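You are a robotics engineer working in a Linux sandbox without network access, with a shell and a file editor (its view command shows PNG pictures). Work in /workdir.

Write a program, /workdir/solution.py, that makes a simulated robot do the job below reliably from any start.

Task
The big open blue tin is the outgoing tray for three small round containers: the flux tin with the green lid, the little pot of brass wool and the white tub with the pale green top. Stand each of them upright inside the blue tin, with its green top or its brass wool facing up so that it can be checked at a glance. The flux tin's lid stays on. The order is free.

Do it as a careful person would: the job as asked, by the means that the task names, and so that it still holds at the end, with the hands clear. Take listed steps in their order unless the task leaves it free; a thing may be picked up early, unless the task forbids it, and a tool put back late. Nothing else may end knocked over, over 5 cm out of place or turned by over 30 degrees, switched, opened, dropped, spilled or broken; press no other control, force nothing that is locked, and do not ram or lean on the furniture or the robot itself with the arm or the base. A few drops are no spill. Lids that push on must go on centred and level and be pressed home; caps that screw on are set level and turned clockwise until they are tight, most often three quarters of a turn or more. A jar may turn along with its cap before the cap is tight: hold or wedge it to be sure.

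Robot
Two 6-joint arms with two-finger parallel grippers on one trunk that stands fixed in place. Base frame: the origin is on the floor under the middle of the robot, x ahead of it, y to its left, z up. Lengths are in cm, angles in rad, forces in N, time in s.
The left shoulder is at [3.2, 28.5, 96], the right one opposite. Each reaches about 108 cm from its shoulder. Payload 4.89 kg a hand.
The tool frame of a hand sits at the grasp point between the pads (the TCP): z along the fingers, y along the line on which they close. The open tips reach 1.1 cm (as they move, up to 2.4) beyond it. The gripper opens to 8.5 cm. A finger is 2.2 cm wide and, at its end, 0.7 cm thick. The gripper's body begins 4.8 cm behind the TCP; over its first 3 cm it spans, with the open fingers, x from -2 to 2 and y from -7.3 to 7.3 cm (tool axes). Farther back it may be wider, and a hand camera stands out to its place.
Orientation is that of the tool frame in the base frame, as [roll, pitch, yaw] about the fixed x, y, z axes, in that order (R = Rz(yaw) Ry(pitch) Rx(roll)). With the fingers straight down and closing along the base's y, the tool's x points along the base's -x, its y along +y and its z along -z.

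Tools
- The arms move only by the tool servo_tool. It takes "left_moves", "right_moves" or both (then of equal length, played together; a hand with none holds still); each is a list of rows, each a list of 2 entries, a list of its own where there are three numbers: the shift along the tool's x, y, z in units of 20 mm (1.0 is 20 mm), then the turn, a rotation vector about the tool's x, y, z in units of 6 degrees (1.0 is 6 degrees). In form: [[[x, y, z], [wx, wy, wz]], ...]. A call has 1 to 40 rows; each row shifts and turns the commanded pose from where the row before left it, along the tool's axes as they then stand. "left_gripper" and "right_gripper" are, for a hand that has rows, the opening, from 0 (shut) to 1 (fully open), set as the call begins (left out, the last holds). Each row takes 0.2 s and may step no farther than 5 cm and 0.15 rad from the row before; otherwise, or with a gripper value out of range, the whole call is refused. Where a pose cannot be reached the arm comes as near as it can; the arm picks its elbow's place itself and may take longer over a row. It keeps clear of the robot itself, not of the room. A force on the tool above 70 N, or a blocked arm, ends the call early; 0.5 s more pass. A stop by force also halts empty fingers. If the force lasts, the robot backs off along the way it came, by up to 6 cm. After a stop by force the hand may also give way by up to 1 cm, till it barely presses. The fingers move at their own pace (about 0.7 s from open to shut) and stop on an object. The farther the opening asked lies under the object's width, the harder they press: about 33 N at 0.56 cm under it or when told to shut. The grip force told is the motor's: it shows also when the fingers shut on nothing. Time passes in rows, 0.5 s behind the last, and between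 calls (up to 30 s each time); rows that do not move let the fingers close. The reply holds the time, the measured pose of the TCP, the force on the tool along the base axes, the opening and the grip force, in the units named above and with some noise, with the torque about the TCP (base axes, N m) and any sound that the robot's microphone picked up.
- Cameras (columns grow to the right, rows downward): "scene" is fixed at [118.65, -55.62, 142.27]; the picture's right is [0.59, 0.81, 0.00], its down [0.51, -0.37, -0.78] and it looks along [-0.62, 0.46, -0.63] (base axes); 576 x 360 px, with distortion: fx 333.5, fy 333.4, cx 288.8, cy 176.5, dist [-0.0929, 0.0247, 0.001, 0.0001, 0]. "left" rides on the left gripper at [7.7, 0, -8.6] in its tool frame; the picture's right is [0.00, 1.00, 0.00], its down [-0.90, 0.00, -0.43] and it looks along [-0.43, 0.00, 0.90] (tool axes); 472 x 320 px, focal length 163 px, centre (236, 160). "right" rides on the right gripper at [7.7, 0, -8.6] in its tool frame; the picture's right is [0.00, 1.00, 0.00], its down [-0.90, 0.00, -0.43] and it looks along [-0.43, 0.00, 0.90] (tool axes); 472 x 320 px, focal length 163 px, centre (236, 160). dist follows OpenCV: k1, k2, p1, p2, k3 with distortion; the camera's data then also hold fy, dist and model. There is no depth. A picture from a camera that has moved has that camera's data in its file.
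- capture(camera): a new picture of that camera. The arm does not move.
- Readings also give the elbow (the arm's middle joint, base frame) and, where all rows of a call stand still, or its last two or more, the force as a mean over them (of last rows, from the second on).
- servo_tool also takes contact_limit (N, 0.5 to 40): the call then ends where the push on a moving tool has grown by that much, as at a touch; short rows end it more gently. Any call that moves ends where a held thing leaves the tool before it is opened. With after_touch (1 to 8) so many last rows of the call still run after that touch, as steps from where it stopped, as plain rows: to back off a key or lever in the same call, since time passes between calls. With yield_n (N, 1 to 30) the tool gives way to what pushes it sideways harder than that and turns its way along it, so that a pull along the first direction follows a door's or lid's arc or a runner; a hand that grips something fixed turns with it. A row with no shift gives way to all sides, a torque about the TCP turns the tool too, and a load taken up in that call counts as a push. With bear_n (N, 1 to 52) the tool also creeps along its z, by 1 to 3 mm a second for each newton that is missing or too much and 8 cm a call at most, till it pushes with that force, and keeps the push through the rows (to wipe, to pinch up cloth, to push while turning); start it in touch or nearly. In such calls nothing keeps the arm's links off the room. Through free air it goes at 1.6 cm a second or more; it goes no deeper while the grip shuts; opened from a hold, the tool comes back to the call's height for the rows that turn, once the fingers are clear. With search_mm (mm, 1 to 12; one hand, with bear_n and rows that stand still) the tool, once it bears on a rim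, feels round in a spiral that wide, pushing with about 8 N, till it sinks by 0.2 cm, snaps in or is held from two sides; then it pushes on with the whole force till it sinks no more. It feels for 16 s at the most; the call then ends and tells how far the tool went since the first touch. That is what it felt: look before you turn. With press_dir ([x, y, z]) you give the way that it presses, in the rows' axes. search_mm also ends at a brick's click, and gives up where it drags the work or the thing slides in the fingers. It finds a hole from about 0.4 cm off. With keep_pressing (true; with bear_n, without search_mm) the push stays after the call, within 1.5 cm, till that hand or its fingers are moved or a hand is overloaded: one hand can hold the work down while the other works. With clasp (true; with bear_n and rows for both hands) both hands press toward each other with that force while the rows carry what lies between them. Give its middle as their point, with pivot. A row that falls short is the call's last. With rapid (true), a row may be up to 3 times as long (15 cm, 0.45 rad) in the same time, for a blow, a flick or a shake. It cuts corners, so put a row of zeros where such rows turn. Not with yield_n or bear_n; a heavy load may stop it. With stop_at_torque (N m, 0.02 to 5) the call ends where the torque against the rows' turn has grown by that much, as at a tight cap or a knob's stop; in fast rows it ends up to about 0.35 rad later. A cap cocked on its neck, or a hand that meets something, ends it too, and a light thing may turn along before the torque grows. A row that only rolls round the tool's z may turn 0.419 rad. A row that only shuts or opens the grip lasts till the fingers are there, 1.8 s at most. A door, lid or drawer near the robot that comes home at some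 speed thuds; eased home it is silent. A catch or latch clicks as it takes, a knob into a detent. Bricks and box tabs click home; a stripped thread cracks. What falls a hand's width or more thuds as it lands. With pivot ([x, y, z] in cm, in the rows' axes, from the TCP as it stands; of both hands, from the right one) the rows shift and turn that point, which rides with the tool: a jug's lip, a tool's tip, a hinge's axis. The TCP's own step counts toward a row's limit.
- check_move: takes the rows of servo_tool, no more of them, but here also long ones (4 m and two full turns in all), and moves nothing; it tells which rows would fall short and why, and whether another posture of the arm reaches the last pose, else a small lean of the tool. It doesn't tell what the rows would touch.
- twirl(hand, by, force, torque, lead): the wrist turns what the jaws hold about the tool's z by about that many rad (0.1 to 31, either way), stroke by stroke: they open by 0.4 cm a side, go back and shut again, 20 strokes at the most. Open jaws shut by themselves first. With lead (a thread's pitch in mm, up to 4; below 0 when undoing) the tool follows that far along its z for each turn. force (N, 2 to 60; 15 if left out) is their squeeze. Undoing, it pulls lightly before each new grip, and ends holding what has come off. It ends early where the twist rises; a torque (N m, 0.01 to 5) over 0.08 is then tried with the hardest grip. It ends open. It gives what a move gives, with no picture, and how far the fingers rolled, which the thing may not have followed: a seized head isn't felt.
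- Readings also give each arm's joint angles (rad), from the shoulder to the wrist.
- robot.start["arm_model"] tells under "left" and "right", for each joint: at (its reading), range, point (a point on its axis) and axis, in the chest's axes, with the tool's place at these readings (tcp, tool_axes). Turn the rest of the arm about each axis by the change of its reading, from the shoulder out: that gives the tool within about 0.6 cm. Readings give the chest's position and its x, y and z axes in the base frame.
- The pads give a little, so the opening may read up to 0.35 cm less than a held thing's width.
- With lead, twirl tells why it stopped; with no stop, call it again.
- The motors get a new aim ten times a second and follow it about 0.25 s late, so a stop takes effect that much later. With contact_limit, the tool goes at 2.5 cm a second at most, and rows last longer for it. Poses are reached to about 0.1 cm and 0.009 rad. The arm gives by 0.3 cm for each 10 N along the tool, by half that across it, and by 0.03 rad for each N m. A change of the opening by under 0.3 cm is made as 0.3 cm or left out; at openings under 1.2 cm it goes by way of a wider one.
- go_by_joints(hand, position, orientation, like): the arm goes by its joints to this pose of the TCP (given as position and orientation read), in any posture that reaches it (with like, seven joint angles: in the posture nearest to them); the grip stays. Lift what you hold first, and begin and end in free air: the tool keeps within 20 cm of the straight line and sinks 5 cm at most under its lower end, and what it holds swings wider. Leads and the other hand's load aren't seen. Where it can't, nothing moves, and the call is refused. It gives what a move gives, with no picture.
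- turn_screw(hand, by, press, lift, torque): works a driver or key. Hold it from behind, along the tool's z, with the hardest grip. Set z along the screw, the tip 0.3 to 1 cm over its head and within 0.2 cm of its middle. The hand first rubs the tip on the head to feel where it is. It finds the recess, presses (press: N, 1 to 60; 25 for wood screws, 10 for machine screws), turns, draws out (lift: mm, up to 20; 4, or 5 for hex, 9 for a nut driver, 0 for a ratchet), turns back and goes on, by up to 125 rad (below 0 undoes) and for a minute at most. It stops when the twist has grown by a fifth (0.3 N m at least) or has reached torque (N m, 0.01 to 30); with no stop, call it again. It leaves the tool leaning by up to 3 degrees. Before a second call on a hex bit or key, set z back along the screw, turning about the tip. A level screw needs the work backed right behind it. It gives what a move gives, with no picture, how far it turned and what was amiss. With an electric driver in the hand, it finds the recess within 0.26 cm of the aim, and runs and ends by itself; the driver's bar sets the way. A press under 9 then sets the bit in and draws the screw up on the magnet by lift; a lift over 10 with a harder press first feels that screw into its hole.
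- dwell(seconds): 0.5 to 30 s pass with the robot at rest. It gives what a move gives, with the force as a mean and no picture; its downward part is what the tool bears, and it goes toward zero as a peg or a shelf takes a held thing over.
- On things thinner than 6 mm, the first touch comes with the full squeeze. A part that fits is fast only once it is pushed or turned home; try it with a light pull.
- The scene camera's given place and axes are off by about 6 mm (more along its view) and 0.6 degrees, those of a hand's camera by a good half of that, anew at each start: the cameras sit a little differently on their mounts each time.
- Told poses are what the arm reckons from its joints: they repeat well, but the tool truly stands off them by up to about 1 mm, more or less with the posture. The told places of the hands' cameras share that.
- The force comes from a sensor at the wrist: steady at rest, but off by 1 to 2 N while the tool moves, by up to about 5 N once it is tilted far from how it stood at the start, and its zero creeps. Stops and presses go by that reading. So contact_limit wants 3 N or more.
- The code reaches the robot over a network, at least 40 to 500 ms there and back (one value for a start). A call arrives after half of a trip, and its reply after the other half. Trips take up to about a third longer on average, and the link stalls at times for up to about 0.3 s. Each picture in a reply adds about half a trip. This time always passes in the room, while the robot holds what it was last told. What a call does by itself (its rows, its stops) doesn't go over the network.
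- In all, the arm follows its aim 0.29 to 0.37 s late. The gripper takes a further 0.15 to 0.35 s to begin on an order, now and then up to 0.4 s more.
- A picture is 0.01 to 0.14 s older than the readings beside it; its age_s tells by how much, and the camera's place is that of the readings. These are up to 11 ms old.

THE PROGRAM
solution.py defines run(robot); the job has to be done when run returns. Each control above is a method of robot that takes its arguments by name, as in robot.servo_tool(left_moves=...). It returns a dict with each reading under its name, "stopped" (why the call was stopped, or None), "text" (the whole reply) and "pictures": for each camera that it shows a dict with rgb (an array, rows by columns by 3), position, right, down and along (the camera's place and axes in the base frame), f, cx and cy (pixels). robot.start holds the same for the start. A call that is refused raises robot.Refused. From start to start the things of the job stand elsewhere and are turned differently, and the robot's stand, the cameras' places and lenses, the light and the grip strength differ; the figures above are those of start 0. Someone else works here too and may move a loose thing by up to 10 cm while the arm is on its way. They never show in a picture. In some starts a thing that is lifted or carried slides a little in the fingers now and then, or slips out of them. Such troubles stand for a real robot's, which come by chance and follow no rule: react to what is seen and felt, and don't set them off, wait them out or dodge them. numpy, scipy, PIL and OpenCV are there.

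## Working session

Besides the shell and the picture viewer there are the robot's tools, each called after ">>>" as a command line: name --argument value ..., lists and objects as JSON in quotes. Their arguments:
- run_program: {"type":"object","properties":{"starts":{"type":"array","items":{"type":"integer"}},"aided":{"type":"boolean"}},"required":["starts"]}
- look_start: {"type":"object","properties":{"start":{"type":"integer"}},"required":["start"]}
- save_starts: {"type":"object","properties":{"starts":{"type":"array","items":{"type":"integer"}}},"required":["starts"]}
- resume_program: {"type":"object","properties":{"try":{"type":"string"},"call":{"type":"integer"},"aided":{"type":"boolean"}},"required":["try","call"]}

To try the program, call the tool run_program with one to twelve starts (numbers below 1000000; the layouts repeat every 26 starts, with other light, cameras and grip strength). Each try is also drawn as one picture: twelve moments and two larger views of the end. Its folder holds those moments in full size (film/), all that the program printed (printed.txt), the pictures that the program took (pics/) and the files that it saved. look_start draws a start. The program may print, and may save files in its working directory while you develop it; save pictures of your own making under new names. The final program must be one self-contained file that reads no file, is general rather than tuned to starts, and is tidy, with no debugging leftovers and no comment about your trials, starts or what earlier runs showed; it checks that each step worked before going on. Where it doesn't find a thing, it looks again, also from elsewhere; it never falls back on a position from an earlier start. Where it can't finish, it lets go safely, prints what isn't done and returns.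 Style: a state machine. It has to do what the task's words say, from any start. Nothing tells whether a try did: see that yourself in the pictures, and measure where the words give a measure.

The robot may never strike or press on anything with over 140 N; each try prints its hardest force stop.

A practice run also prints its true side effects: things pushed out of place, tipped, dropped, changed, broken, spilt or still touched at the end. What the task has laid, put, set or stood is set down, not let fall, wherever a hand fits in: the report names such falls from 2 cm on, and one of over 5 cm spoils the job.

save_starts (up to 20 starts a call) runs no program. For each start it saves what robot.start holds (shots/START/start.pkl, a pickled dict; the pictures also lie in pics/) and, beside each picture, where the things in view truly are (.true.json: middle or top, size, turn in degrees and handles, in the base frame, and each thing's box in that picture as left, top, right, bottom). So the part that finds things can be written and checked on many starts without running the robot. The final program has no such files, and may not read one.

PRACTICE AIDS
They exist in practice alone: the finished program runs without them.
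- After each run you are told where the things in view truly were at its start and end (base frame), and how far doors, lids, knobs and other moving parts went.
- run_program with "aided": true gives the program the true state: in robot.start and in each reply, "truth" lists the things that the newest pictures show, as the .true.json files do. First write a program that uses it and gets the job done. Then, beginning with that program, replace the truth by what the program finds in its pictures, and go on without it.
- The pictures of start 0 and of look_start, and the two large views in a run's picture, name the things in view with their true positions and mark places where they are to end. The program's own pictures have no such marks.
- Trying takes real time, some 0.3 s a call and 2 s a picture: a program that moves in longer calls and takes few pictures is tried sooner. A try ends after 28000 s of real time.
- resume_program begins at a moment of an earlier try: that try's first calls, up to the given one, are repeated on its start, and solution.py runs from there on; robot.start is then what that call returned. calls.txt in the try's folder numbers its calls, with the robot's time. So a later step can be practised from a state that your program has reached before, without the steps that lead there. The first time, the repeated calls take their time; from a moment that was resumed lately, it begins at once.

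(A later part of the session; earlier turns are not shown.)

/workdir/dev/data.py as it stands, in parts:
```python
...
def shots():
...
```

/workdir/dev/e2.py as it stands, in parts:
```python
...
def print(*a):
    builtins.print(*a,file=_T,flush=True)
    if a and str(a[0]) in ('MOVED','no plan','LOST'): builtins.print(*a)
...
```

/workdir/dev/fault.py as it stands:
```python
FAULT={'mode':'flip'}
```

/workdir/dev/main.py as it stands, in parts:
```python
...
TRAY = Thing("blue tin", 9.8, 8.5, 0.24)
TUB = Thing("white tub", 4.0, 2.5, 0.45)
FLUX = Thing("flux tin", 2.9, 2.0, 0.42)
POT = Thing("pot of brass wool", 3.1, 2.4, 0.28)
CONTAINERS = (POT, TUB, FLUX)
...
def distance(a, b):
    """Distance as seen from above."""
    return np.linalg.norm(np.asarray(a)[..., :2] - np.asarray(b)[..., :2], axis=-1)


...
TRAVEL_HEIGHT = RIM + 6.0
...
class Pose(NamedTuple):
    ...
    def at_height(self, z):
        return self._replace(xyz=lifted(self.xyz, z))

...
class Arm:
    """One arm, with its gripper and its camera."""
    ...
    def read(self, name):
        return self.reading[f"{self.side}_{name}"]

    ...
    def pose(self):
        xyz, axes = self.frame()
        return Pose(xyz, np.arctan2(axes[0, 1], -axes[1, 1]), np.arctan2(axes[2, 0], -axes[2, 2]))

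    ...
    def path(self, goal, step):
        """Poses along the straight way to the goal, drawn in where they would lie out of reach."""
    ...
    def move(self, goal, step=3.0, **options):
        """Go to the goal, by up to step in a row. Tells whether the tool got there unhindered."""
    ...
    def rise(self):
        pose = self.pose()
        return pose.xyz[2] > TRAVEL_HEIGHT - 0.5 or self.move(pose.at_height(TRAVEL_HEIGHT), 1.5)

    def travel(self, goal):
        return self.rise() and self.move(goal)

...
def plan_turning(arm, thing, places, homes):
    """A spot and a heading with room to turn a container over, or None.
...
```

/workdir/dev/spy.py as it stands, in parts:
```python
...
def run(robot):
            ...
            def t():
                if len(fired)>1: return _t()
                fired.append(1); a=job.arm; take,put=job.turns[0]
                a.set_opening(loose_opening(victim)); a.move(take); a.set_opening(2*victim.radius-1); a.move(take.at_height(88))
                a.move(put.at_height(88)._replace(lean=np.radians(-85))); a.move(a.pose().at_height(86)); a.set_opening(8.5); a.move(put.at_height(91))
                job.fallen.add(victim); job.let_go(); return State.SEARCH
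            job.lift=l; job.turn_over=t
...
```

```bash
cd /workdir && cat > /tmp/ts.py <<'EOF'
import sys; sys.path[:0]=['/workdir/dev']
from data import *
import os
exec(open('/workdir/dev/main.py').read())
class Rb: pass
if not os.path.exists('/tmp/L.pkl'):
    L={}
    for d in shots():
        if d['cam']=='scene' and int(d['run'][1:])<26: L[int(d['run'][1:])]={k:v[0] for k,v in d['true'].items()}
    pickle.dump(L,open('/tmp/L.pkl','wb'))
L=pickle.load(open('/tmp/L.pkl','rb'))
TH={'tub':TUB,'flux':FLUX,'pot':POT,'tray':TRAY}
for s in sorted(L):
    r=Rb(); r.start=pickle.load(open(f'/workdir/shots/{s}/start.pkl','rb')); arms=[Arm(r,'left'),Arm(r,'right')]
    P={TH[k]:v.copy() for k,v in L[s].items()}; H=[P[t].copy() for t in CONTAINERS]; out=[]
    for t,a in zip(CONTAINERS,(arms[0],arms[1],arms[1])):
        x=plan_turning(a,t,P,H)
        out.append(f"d{distance(P[t],P[TRAY]):.0f} "+('---' if x is None else f"{x[0].round().astype(int)} h{np.degrees(x[1]):.0f}"))
        P[t]=P[TRAY]+0
    print(s,P[TRAY].round().astype(int),' | '.join(out))
EOF
time python3 /tmp/ts.py
```

```text
0 [61 -2] d28 [39 12] h215 | d37 [41 11] h195 | d27 [41 11] h195
1 [63 -8] d28 [40  8] h200 | d33 [40  8] h190 | d28 [40  8] h190
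2 [69  1] d32 [51 24] h220 | d19 --- | d25 ---
3 [70 -2] d28 [54 21] h200 | d36 [57 16] h355 | d26 [ 88 -15] h110
4 [ 71 -15] d31 [58 12] h190 | d35 [61  6] h170 | d23 [61  6] h170
5 [74 -8] d23 [57  8] h190 | d34 [57  8] h180 | d20 [ 88 -30] h100
6 [68 -7] d33 [51 21] h210 | d22 [56 12] h175 | d19 [55 15] h170
7 [76  5] d30 [58 29] h205 | d41 --- | d25 ---
8 [74 -3] d24 [53  8] h190 | d36 [53  8] h190 | d22 [53  8] h185
9 [ 69 -12] d25 [60 10] h190 | d39 [61  9] h165 | d21 [60 10] h165
10 [60 -2] d29 [37 11] h215 | d34 [39 10] h195 | d28 [39 10] h195
11 [71 -1] d17 --- | d52 [ 90 -17] h105 | d32 [ 90 -17] h105
12 [66 -9] d30 [41  8] h195 | d45 [41  8] h190 | d25 [41  8] h190
13 [70 -7] d23 [53  9] h190 | d25 [53  9] h190 | d22 [53  9] h190
14 [66 -4] d24 [46  9] h190 | d42 [46  9] h190 | d27 [46  9] h190
15 [72 -2] d23 [62 19] h195 | d36 --- | d21 ---
16 [61 -3] d22 [49 15] h200 | d38 [49 15] h190 | d27 [49 15] h185
17 [63  0] d16 --- | d50 [ 86 -26] h110 | d31 [ 81 -21] h120
18 [61  2] d21 [47 18] h210 | d31 [ 77 -13] h90 | d29 [ 82 -17] h125
19 [65  0] d24 [47 17] h210 | d36 [47 17] h190 | d26 [47 17] h185
20 [66 -5] d19 [52  7] h230 | d36 [52  7] h230 | d28 [ 84 -27] h120
21 [69  6] d29 [51 26] h225 | d19 --- | d27 ---
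22 [60  3] d19 [47 17] h215 | d49 [ 78 -22] h135 | d31 [ 78 -22] h135
23 [72 -6] d23 [54  8] h195 | d23 [54  8] h190 | d20 [54  8] h185
24 [73 -2] d19 [56  4] h250 | d39 [ 88 -25] h110 | d23 [ 88 -25] h105
25 [72 -1] d23 [54 13] h195 | d41 [54 13] h175 | d20 [ 86 -26] h110
real	0m41.524s
user	0m38.122s
sys	0m3.417s
```

```bash
cd /workdir && python3 - <<'EOF'
s=open('dev/main.py').read()
def rep(a,b):
    global s
    assert s.count(a)==1,(s.count(a),a)
    s=s.replace(a,b)
rep('''        pose = self.pose()
        return pose.xyz[2] > TRAVEL_HEIGHT - 0.5 or self.move(pose.at_height(TRAVEL_HEIGHT), 1.5)
''','''        """Go straight up to the height of travel. Tells whether the tool is that high."""
        if self.pose().xyz[2] < TRAVEL_HEIGHT - 0.5:
            self.move(self.pose().at_height(TRAVEL_HEIGHT), 1.5)
        return self.pose().xyz[2] > TRAVEL_HEIGHT - 1.0
''')
open('dev/main.py','w').write(s)
p=open('dev/spy.py').read()
p=p.replace("""                fired.append(1); a=job.arm; take,put=job.turns[0]
""","""                fired.append(1); a=job.arm; take,put=job.turns[0]
                if victim is not FLUX:
                    r=_t(); job.fallen.add(victim); return r
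""").replace("np.radians(-85))); a.move(a.pose().at_height(86))","np.radians(-105))); a.move(a.pose().at_height(88.5))").replace("a.move(take.at_height(88))","a.move(take.at_height(90))").replace("a.move(put.at_height(88)._","a.move(put.at_height(90)._")
open('dev/spy.py','w').write(p)
EOF
echo "FAULT={'mode':'flip','who':[0,0,2]}" > dev/fault.py; cat dev/main.py dev/fault.py dev/spy.py > solution.py && python3 -c "import solution"; sed -n '/^SET_ASIDE/,$p' runs/015_start5/trace.txt | sed -n '/^SEARCH/,/^HOVER/p' | grep -v "within [34] " | sed 's/slack.*//' | head -24; awk '/^TURN_OVER/{n++} n==2' runs/015_start5/trace.txt | sed 's/stopped in row.*: the force on the tool changed.*/TOUCH/' | head -24
```

```text
SEARCH tub
   right n=9 t=130.2 [64.37  9.76 94.5 ] h-175 l25 
   pic 17 right
     find tub within 20 score 0.12 NO [44.56  7.97] err [ 0.26 -0.03] z 76.0 tilt 180
   right n=13 t=133.6 [48.9  -7.15 94.58] h90 l25 
   pic 18 right
     find tub within 20 score 0.13 NO [44.36  7.77] err [ 0.06 -0.23] z 76.0 tilt 180
   right n=14 t=137.3 [ 39.99 -43.96 106.05] h180 l0 
   left n=14 t=140.7 [47.67 23.85 94.48] h-85 l25 
   pic 19 left
     find tub within 20 score 0.14 NO [44.36  8.37] err [0.06 0.37] z 76.0 tilt 180
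   left n=13 t=144.2 [64.43  8.37 94.62] h180 l25 
   pic 20 left
     find tub within 20 score 0.14 NO [44.96  7.77] err [ 0.66 -0.23] z 76.0 tilt 180
   left n=16 t=148.2 [66.76  6.39 94.47] h-65 l25 
   pic 21 left
     find tub within 20 score 0.07 NO [75.14 -2.39] err [ 30.84 -10.39] z 76.0 tilt 180
   left n=37 t=156.5 [ 59.23 -14.08  94.38] h25 l25 
   pic 22 left
     find tub within 20 score 0.06 NO [78.54 11.61] err [34.24  3.61] z 76.0 tilt 180
   left n=22 t=161.8 [ 39.82  43.9  105.92] h-180 l-0 
   right n=17 t=165.8 [ 65.51 -20.83  94.42] h60 l25 
   pic 23 right
     find tub within 20 score 0.04 NO [ 69.54 -12.19] err [ 25.24 -20.19] z 76.0 tilt 180
TURN_OVER tub
   left n=2 t=212.4 [49.82  8.62 78.06] h-170 l25 slack 29.3 F [0.4, -0.6, 1.1] w 8.51 gf 0.0 
   left n=4 t=213.8 [50.06  8.54 78.11] h-170 l50 slack 20.5 F [0.4, -1.3, 2.1] w 8.51 gf 0.1 
   left n=2 t=215.7 [50.07  8.55 78.11] h-170 l50 slack 20.5 F [0.9, -1.2, 2.3] w 7.96 gf 32.5 
   left n=6 t=218.5 [49.99  8.67 83.41] h-170 l50 slack 19.8 F [0.9, -1.1, -0.2] w 7.96 gf 32.6 
   left n=13 t=221.7 [48.87  8.36 83.46] h-170 l-40 slack 46.7 F [-0.7, 1.7, -2.7] w 7.96 gf 32.5 
   left n=4 t=223.2 [49.02  8.43 81.49] h-170 l-40 slack 46.7 F [-0.6, 2.0, -2.8] w 7.96 gf 32.9 
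   left n=20 t=226.0 [48.93  8.38 80.8 ] h-170 l-40 slack 46.7 F [-0.3, 1.8, -1.2] w 7.96 gf 32.6 TOUCH
   left n=2 t=227.4 [48.93  8.38 80.8 ] h-170 l-40 slack 46.7 F [-0.5, 1.9, -1.3] w 8.51 gf 0.0 
   left n=13 t=230.7 [50.53  8.66 80.28] h-170 l50 slack 19.8 F [0.6, -0.4, 2.0] w 8.51 gf 0.1 
   left n=2 t=232.1 [50.55  8.71 80.3 ] h-170 l50 slack 19.7 F [1.1, -1.0, 3.0] w 7.92 gf 30.3 
   left n=4 t=234.1 [50.5   8.63 83.42] h-170 l50 slack 19.3 F [0.5, -1.2, 0.0] w 7.92 gf 30.5 
   left n=13 t=237.3 [49.48  8.48 83.5 ] h-170 l-40 slack 46.4 F [0.3, 1.8, -2.8] w 7.92 gf 30.3 
   left n=9 t=239.8 [49.52  8.45 79.34] h-170 l-40 slack 46.3 F [-0.3, 1.7, -2.7] w 7.92 gf 30.9 
   left n=21 t=243.5 [49.51  8.43 78.16] h-170 l-40 slack 46.1 F [-0.6, 1.6, -1.1] w 7.92 gf 30.9 TOUCH
   left n=2 t=244.9 [49.51  8.43 78.17] h-170 l-40 slack 46.1 F [-0.8, 1.6, -0.8] w 8.51 gf 0.0 
   left n=9 t=247.4 [49.5   8.41 90.51] h-170 l-40 slack 45.5 F [-0.6, 1.9, -2.1] w 8.51 gf 0.1 
   left n=2 t=248.4 [49.51  8.41 90.51] h-170 l-40 slack 45.5 F [-0.7, 2.0, -2.1] w 8.51 gf 0.0 
SEARCH tub
   left n=9 t=250.9 [64.77 11.1  94.56] h-170 l25 slack 12.9 F [0.5, -0.7, 0.2] w 8.51 gf 0.1 
   pic 30 left
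     find tub within 20 score 0.30 NO [50.31  8.43] err [ 0.51 -0.07] z 76.0 tilt 0
     find tub within 3 score 0.00 NO [ 67.04 -20.91] err [ 17.24 -29.41] z 76.0 tilt 0
   left n=13 t=254.3 [52.19 -6.87 94.48] h100 l25 slack 12.1 F [0.7, 1.4, 1.8] w 8.51 gf 0.1 
```

>>> run_program --starts '[4,6,8,9,13,14]' --aided true

```text
start 4: the program ran to its end; ended at 351 s after 173 calls; force stops 0; side effects: none; picture: runs/016_start4/film.png
truly, at the start (base frame, cm): flux tin middle [93.3, -19.8, 76.9], turned -45.0 degrees; spares tin middle [71.1, -15.2, 80.2], turned 40.0 degrees; brass wool tip cleaner middle [57.5, 12.4, 77.2], turned -135.0 degrees; tub of degreasing paste middle [100.6, -34.2, 77.2], turned 54.0 degrees; brass wool middle [57.5, 12.4, 78.1], slid to -0.0 (shut 0.0, open 1.1); six volt battery middle [54.4, 32.5, 81.3], turned -48.0 degrees; black meter lead middle [66.6, 21.8, 76.3]; voltmeter dial middle [76.8, 20.3, 79.3], turned to 0.0 degrees (shut 0.0, open 90.0); six volt battery middle [59.0, 36.5, 81.3], turned -44.0 degrees; red meter lead middle [77.7, 7.6, 76.3]; blue voltmeter middle [77.8, 21.2, 77.4], turned -45.0 degrees; red meter probe middle [83.0, 15.8, 76.6], turned -135.0 degrees; six volt battery middle [63.5, 40.5, 81.3], turned -40.0 degrees; black meter clip middle [75.3, 29.3, 76.6], turned -45.0 degrees; flux tin lid middle [93.3, -19.8, 77.6], turned -45.0 degrees
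truly, at the end (base frame, cm): flux tin middle [65.7, -14.7, 77.3], turned 29.0 degrees; spares tin middle [71.1, -15.2, 80.2], turned 40.0 degrees; brass wool tip cleaner middle [71.5, -20.3, 77.6], turned -55.0 degrees; tub of degreasing paste middle [73.3, -11.8, 77.6], turned 54.0 degrees; six volt battery middle [54.4, 32.5, 81.3], turned -48.0 degrees
truly, parts that move: brass wool slides from 0 (shut) to 11 (open) mm: -0 at the start, -0 to 2.9 on the way, -0 at the end; voltmeter dial turns from 0 (shut) to 90 (open) degrees: 0 at the start, 0 to 0 on the way, 0 at the end; new power switch button slides from 0 (shut) to 3 (open) mm: -0 at the start, -0 to -0 on the way, -0 at the end; worn power switch button slides from 0 (shut) to 3 (open) mm: -0 at the start, -0 to -0 on the way, -0 at the end
FAULT flip pot
surv insp d G set_ turn sear G set_ turn sear OK h OK OK choo fini

start 6: the program ran to its end; ended at 398 s after 176 calls; force stops 0; side effects: none; picture: runs/016_start6/film.png
truly, at the start (base frame, cm): flux tin middle [86.3, -12.7, 76.9], turned -45.0 degrees; spares tin middle [68.2, -6.9, 80.2], turned -135.0 degrees; brass wool tip cleaner middle [50.7, 20.7, 77.2], turned 153.0 degrees; tub of degreasing paste middle [81.4, -23.8, 77.2], turned 96.0 degrees; voltmeter dial middle [69.7, 27.3, 79.3], turned to 0.0 degrees (shut 0.0, open 90.0); blue voltmeter middle [70.7, 28.3, 77.4], turned -45.0 degrees; brass wool middle [50.7, 20.7, 78.1], slid to -0.0 (shut 0.0, open 1.1); black meter lead middle [59.5, 28.8, 76.3]; red meter lead middle [70.7, 14.6, 76.3]; red meter probe middle [75.9, 22.9, 76.6], turned -135.0 degrees; black meter clip middle [68.2, 36.4, 76.6], turned -45.0 degrees; six volt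 battery middle [47.4, 39.6, 81.3], turned -48.0 degrees; six volt battery middle [51.9, 43.6, 81.3], turned -44.0 degrees; six volt battery middle [56.4, 47.5, 81.3], turned -40.0 degrees; bulb cap middle [86.2, 41.1, 84.9], turned -45.0 degrees; bulb cap middle [81.7, 45.6, 84.9], turned -45.0 degrees
truly, at the end (base frame, cm): flux tin middle [63.0, -8.5, 77.3], turned 60.0 degrees; spares tin middle [68.2, -6.9, 80.2], turned -135.0 degrees; brass wool tip cleaner middle [70.6, -11.6, 77.6], turned -147.0 degrees; tub of degreasing paste middle [69.5, -3.3, 77.6], turned 15.0 degrees; six volt battery middle [47.4, 39.6, 81.3], turned -48.0 degrees; six volt battery middle [51.9, 43.6, 81.3], turned -44.0 degrees; six volt battery middle [56.4, 47.5, 81.3], turned -40.0 degrees; black meter lead middle [59.5, 28.8, 76.3]; black meter clip middle [68.2, 36.4, 76.6], turned -45.0 degrees; screw dish middle [70.0, 55.9, 78.1], turned -45.0 degrees; voltmeter dial middle [69.7, 27.3, 79.3], turned to 0.0 degrees (shut 0.0, open 90.0); blue voltmeter middle [70.7, 28.3, 77.4], turned -45.0 degrees
truly, parts that move: voltmeter dial turns from 0 (shut) to 90 (open) degrees: 0 at the start, 0 to 0 on the way, 0 at the end; brass wool slides from 0 (shut) to 11 (open) mm: -0 at the start, -0 to 2.9 on the way, -0 at the end; new power switch button slides from 0 (shut) to 3 (open) mm: -0 at the start, -0 to -0 on the way, -0 at the end
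FAULT flip pot
surv insp h d G set_ turn sear G set_ turn sear OK h OK OK choo fini

start 8: the program ran to its end; ended at 339 s after 156 calls; force stops 0; side effects: none; picture: runs/016_start8/film.png
truly, at the start (base frame, cm): flux tin middle [93.3, -12.7, 76.9], turned -45.0 degrees; spares tin middle [73.5, -3.1, 80.2], turned 33.0 degrees; brass wool tip cleaner middle [52.9, 8.5, 77.2], turned 126.0 degrees; tub of degreasing paste middle [93.3, -33.7, 77.2], turned 24.0 degrees; brass wool middle [52.9, 8.5, 78.1], slid to -0.0 (shut 0.0, open 1.1); black meter lead middle [66.6, 28.8, 76.3]; voltmeter dial middle [76.8, 27.3, 79.3], turned to 0.0 degrees (shut 0.0, open 90.0); six volt battery middle [54.4, 39.6, 81.3], turned -48.0 degrees; red meter lead middle [77.7, 14.6, 76.3]; blue voltmeter middle [77.8, 28.3, 77.4], turned -45.0 degrees; six volt battery middle [59.0, 43.6, 81.3], turned -44.0 degrees; red meter probe middle [83.0, 22.9, 76.6], turned -135.0 degrees; black meter clip middle [75.3, 36.4, 76.6], turned -45.0 degrees; six volt battery middle [63.5, 47.5, 81.3], turned -40.0 degrees
truly, at the end (base frame, cm): flux tin middle [70.0, -7.0, 77.3], turned 92.0 degrees; spares tin middle [73.5, -3.1, 80.2], turned 33.0 degrees; brass wool tip cleaner middle [77.8, -6.2, 77.6], turned -94.0 degrees; tub of degreasing paste middle [72.7, 0.7, 77.6], turned 29.0 degrees; six volt battery middle [54.4, 39.6, 81.3], turned -48.0 degrees; six volt battery middle [59.0, 43.6, 81.3], turned -44.0 degrees; six volt battery middle [63.5, 47.5, 81.3], turned -40.0 degrees; black meter lead middle [66.6, 28.8, 76.3]
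truly, parts that move: brass wool slides from 0 (shut) to 11 (open) mm: -0 at the start, -0 to -0 on the way, -0 at the end; voltmeter dial turns from 0 (shut) to 90 (open) degrees: 0 at the start, 0 to 0 on the way, 0 at the end; torch slider slides from 0 (shut) to 7 (open) mm: 0 at the start, 0 to 0 on the way, 0 at the end; new power switch button slides from 0 (shut) to 3 (open) mm: -0 at the start, -0 to -0 on the way, -0 at the end
FAULT flip flux
surv insp OK OK G set_ turn sear G set_ turn sear OK choo fini

start 9: the program ran to its end; ended at 253 s after 118 calls; force stops 0; side effects: none; picture: runs/016_start9/film.png
truly, at the start (base frame, cm): flux tin middle [89.8, -16.2, 76.9], turned -45.0 degrees; spares tin middle [68.9, -12.3, 80.2], turned -41.0 degrees; brass wool tip cleaner middle [59.9, 10.6, 77.2], turned -83.0 degrees; tub of degreasing paste middle [95.8, -40.4, 77.2], turned -35.0 degrees; brass wool middle [59.9, 10.6, 78.1], slid to -0.0 (shut 0.0, open 1.1); black meter lead middle [63.0, 25.3, 76.3]; six volt battery middle [50.9, 36.1, 81.3], turned -48.0 degrees; voltmeter dial middle [73.2, 23.8, 79.3], turned to 0.0 degrees (shut 0.0, open 90.0); six volt battery middle [55.4, 40.0, 81.3], turned -44.0 degrees; red meter lead middle [74.2, 11.1, 76.3]; blue voltmeter middle [74.2, 24.8, 77.4], turned -45.0 degrees; red meter probe middle [79.4, 19.4, 76.6], turned -135.0 degrees; black meter clip middle [71.7, 32.9, 76.6], turned -45.0 degrees; six volt battery middle [59.9, 44.0, 81.3], turned -40.0 degrees
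truly, at the end (base frame, cm): flux tin middle [63.7, -12.9, 77.3], turned -75.0 degrees; spares tin middle [68.9, -12.3, 80.2], turned -41.0 degrees; brass wool tip cleaner middle [70.6, -17.2, 77.6], turned 20.0 degrees; tub of degreasing paste middle [70.7, -8.9, 77.6], turned -55.0 degrees; six volt battery middle [50.9, 36.1, 81.3], turned -48.0 degrees; six volt battery middle [55.4, 40.0, 81.3], turned -44.0 degrees; six volt battery middle [59.9, 44.0, 81.3], turned -40.0 degrees; black meter lead middle [63.0, 25.3, 76.3]; black meter clip middle [71.7, 32.9, 76.6], turned -45.0 degrees; screw dish middle [73.5, 52.4, 78.1], turned -45.0 degrees
truly, parts that move: brass wool slides from 0 (shut) to 11 (open) mm: -0 at the start, -0 to -0 on the way, -0 at the end; voltmeter dial turns from 0 (shut) to 90 (open) degrees: 0 at the start, 0 to 0 on the way, 0 at the end; new power switch button slides from 0 (shut) to 3 (open) mm: -0 at the start, -0 to -0 on the way, -0 at the end; torch slider slides from 0 (shut) to 7 (open) mm: 0 at the start, 0 to 0 on the way, 0 at the end; soldering iron switch turns from -12 (shut) to 12 (open) degrees: -12 at the start, -12 to -12 on the way, -12 at the end; power strip switch turns from -12 (shut) to 12 (open) degrees: 12 at the start, 12 to 12 on the way, 12 at the end; worn power switch button slides from 0 (shut) to 3 (open) mm: -0 at the start, -0 to -0 on the way, -0 at the end
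FAULT flip flux
surv insp OK h OK h G set_ turn sear OK choo fini

start 13: the program ran to its end; ended at 370 s after 167 calls; force stops 0; side effects: none; picture: runs/016_start13/film.png
truly, at the start (base frame, cm): flux tin middle [89.8, -16.2, 76.9], turned -45.0 degrees; spares tin middle [70.1, -6.8, 80.2], turned -31.0 degrees; brass wool tip cleaner middle [53.2, 8.8, 77.2], turned -1.0 degrees; tub of degreasing paste middle [80.4, -29.7, 77.2], turned -25.0 degrees; voltmeter dial middle [73.2, 23.8, 79.3], turned to 0.0 degrees (shut 0.0, open 90.0); red meter lead middle [74.2, 11.1, 76.3]; blue voltmeter middle [74.2, 24.8, 77.4], turned -45.0 degrees; brass wool middle [53.2, 8.8, 78.1], slid to -0.0 (shut 0.0, open 1.1); black meter lead middle [63.0, 25.3, 76.3]; red meter probe middle [79.4, 19.4, 76.6], turned -135.0 degrees; black meter clip middle [71.7, 32.9, 76.6], turned -45.0 degrees; six volt battery middle [50.9, 36.1, 81.3], turned -48.0 degrees; six volt battery middle [55.4, 40.0, 81.3], turned -44.0 degrees; six volt battery middle [59.9, 44.0, 81.3], turned -40.0 degrees; bulb cap middle [89.7, 37.6, 84.9], turned -45.0 degrees; bulb cap middle [85.2, 42.1, 84.9], turned -45.0 degrees
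truly, at the end (base frame, cm): spares tin middle [70.1, -6.8, 80.2], turned -31.0 degrees; brass wool tip cleaner middle [73.6, -10.5, 77.6], turned 104.0 degrees; tub of degreasing paste middle [70.4, -3.0, 77.6], turned -95.0 degrees; six volt battery middle [50.9, 36.1, 81.3], turned -48.0 degrees; six volt battery middle [55.4, 40.0, 81.3], turned -44.0 degrees; six volt battery middle [59.9, 44.0, 81.3], turned -40.0 degrees; black meter lead middle [63.0, 25.3, 76.3]; black meter clip middle [71.7, 32.9, 76.6], turned -45.0 degrees
truly, parts that move: voltmeter dial turns from 0 (shut) to 90 (open) degrees: 0 at the start, 0 to 0 on the way, 0 at the end; brass wool slides from 0 (shut) to 11 (open) mm: -0 at the start, -0 to 2.9 on the way, -0 at the end; new power switch button slides from 0 (shut) to 3 (open) mm: -0 at the start, -0 to -0 on the way, -0 at the end
FAULT flip pot
surv insp G set_ turn sear G set_ turn sear OK h OK OK choo fini

start 14: the program ran to its end; ended at 396 s after 188 calls; force stops 0; side effects: none; picture: runs/016_start14/film.png
truly, at the start (base frame, cm): flux tin middle [89.8, -16.2, 76.9], turned -45.0 degrees; spares tin middle [65.8, -4.3, 80.2], turned 158.0 degrees; brass wool tip cleaner middle [46.1, 9.4, 77.2], turned 121.0 degrees; tub of degreasing paste middle [98.5, -30.7, 77.2], turned -167.0 degrees; brass wool middle [46.1, 9.4, 78.1], slid to -0.0 (shut 0.0, open 1.1); black meter lead middle [63.0, 25.3, 76.3]; voltmeter dial middle [73.2, 23.8, 79.3], turned to 0.0 degrees (shut 0.0, open 90.0); six volt battery middle [50.9, 36.1, 81.3], turned -48.0 degrees; red meter lead middle [74.2, 11.1, 76.3]; flux tin lid middle [89.8, -16.2, 77.6], turned -45.0 degrees; blue voltmeter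 middle [74.2, 24.8, 77.4], turned -45.0 degrees; six volt battery middle [55.4, 40.0, 81.3], turned -44.0 degrees; red meter probe middle [79.4, 19.4, 76.6], turned -135.0 degrees; black meter clip middle [71.7, 32.9, 76.6], turned -45.0 degrees; six volt battery middle [59.9, 44.0, 81.3], turned -40.0 degrees
truly, at the end (base frame, cm): flux tin middle [61.4, -7.1, 77.3], turned -129.0 degrees; spares tin middle [65.8, -4.3, 80.2], turned 158.0 degrees; brass wool tip cleaner middle [69.5, -7.6, 77.6], turned -113.0 degrees; tub of degreasing paste middle [65.4, 0.0, 77.6], turned -164.0 degrees; six volt battery middle [50.9, 36.1, 81.3], turned -48.0 degrees; six volt battery middle [55.4, 40.0, 81.3], turned -44.0 degrees; six volt battery middle [59.9, 44.0, 81.3], turned -40.0 degrees; black meter lead middle [63.0, 25.3, 76.3]; black meter clip middle [71.7, 32.9, 76.6], turned -45.0 degrees; screw dish middle [73.5, 52.4, 78.1], turned -45.0 degrees
truly, parts that move: brass wool slides from 0 (shut) to 11 (open) mm: -0 at the start, -0 to -0 on the way, -0 at the end; voltmeter dial turns from 0 (shut) to 90 (open) degrees: 0 at the start, 0 to 0 on the way, 0 at the end; new power switch button slides from 0 (shut) to 3 (open) mm: -0 at the start, -0 to -0 on the way, -0 at the end; torch slider slides from 0 (shut) to 7 (open) mm: 0 at the start, 0 to 0 on the way, 0 at the end; worn power switch button slides from 0 (shut) to 3 (open) mm: -0 at the start, -0 to -0 on the way, -0 at the end; fan speed slider slides from 0 (shut) to 5 (open) mm: 0 at the start, 0 to 0 on the way, 0 at the end
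FAULT flip flux
The white tub slipped out of the fingers.
surv insp h OK h G carr reco sear OK G set_ turn sear G set_ turn sear OK choo fini
```

```bash
cd /workdir && cp dev/main.py dev/main_016.py && cat dev/main.py dev/spy.py > solution.py && python3 -c "import solution"
```

```text
(no output)
```

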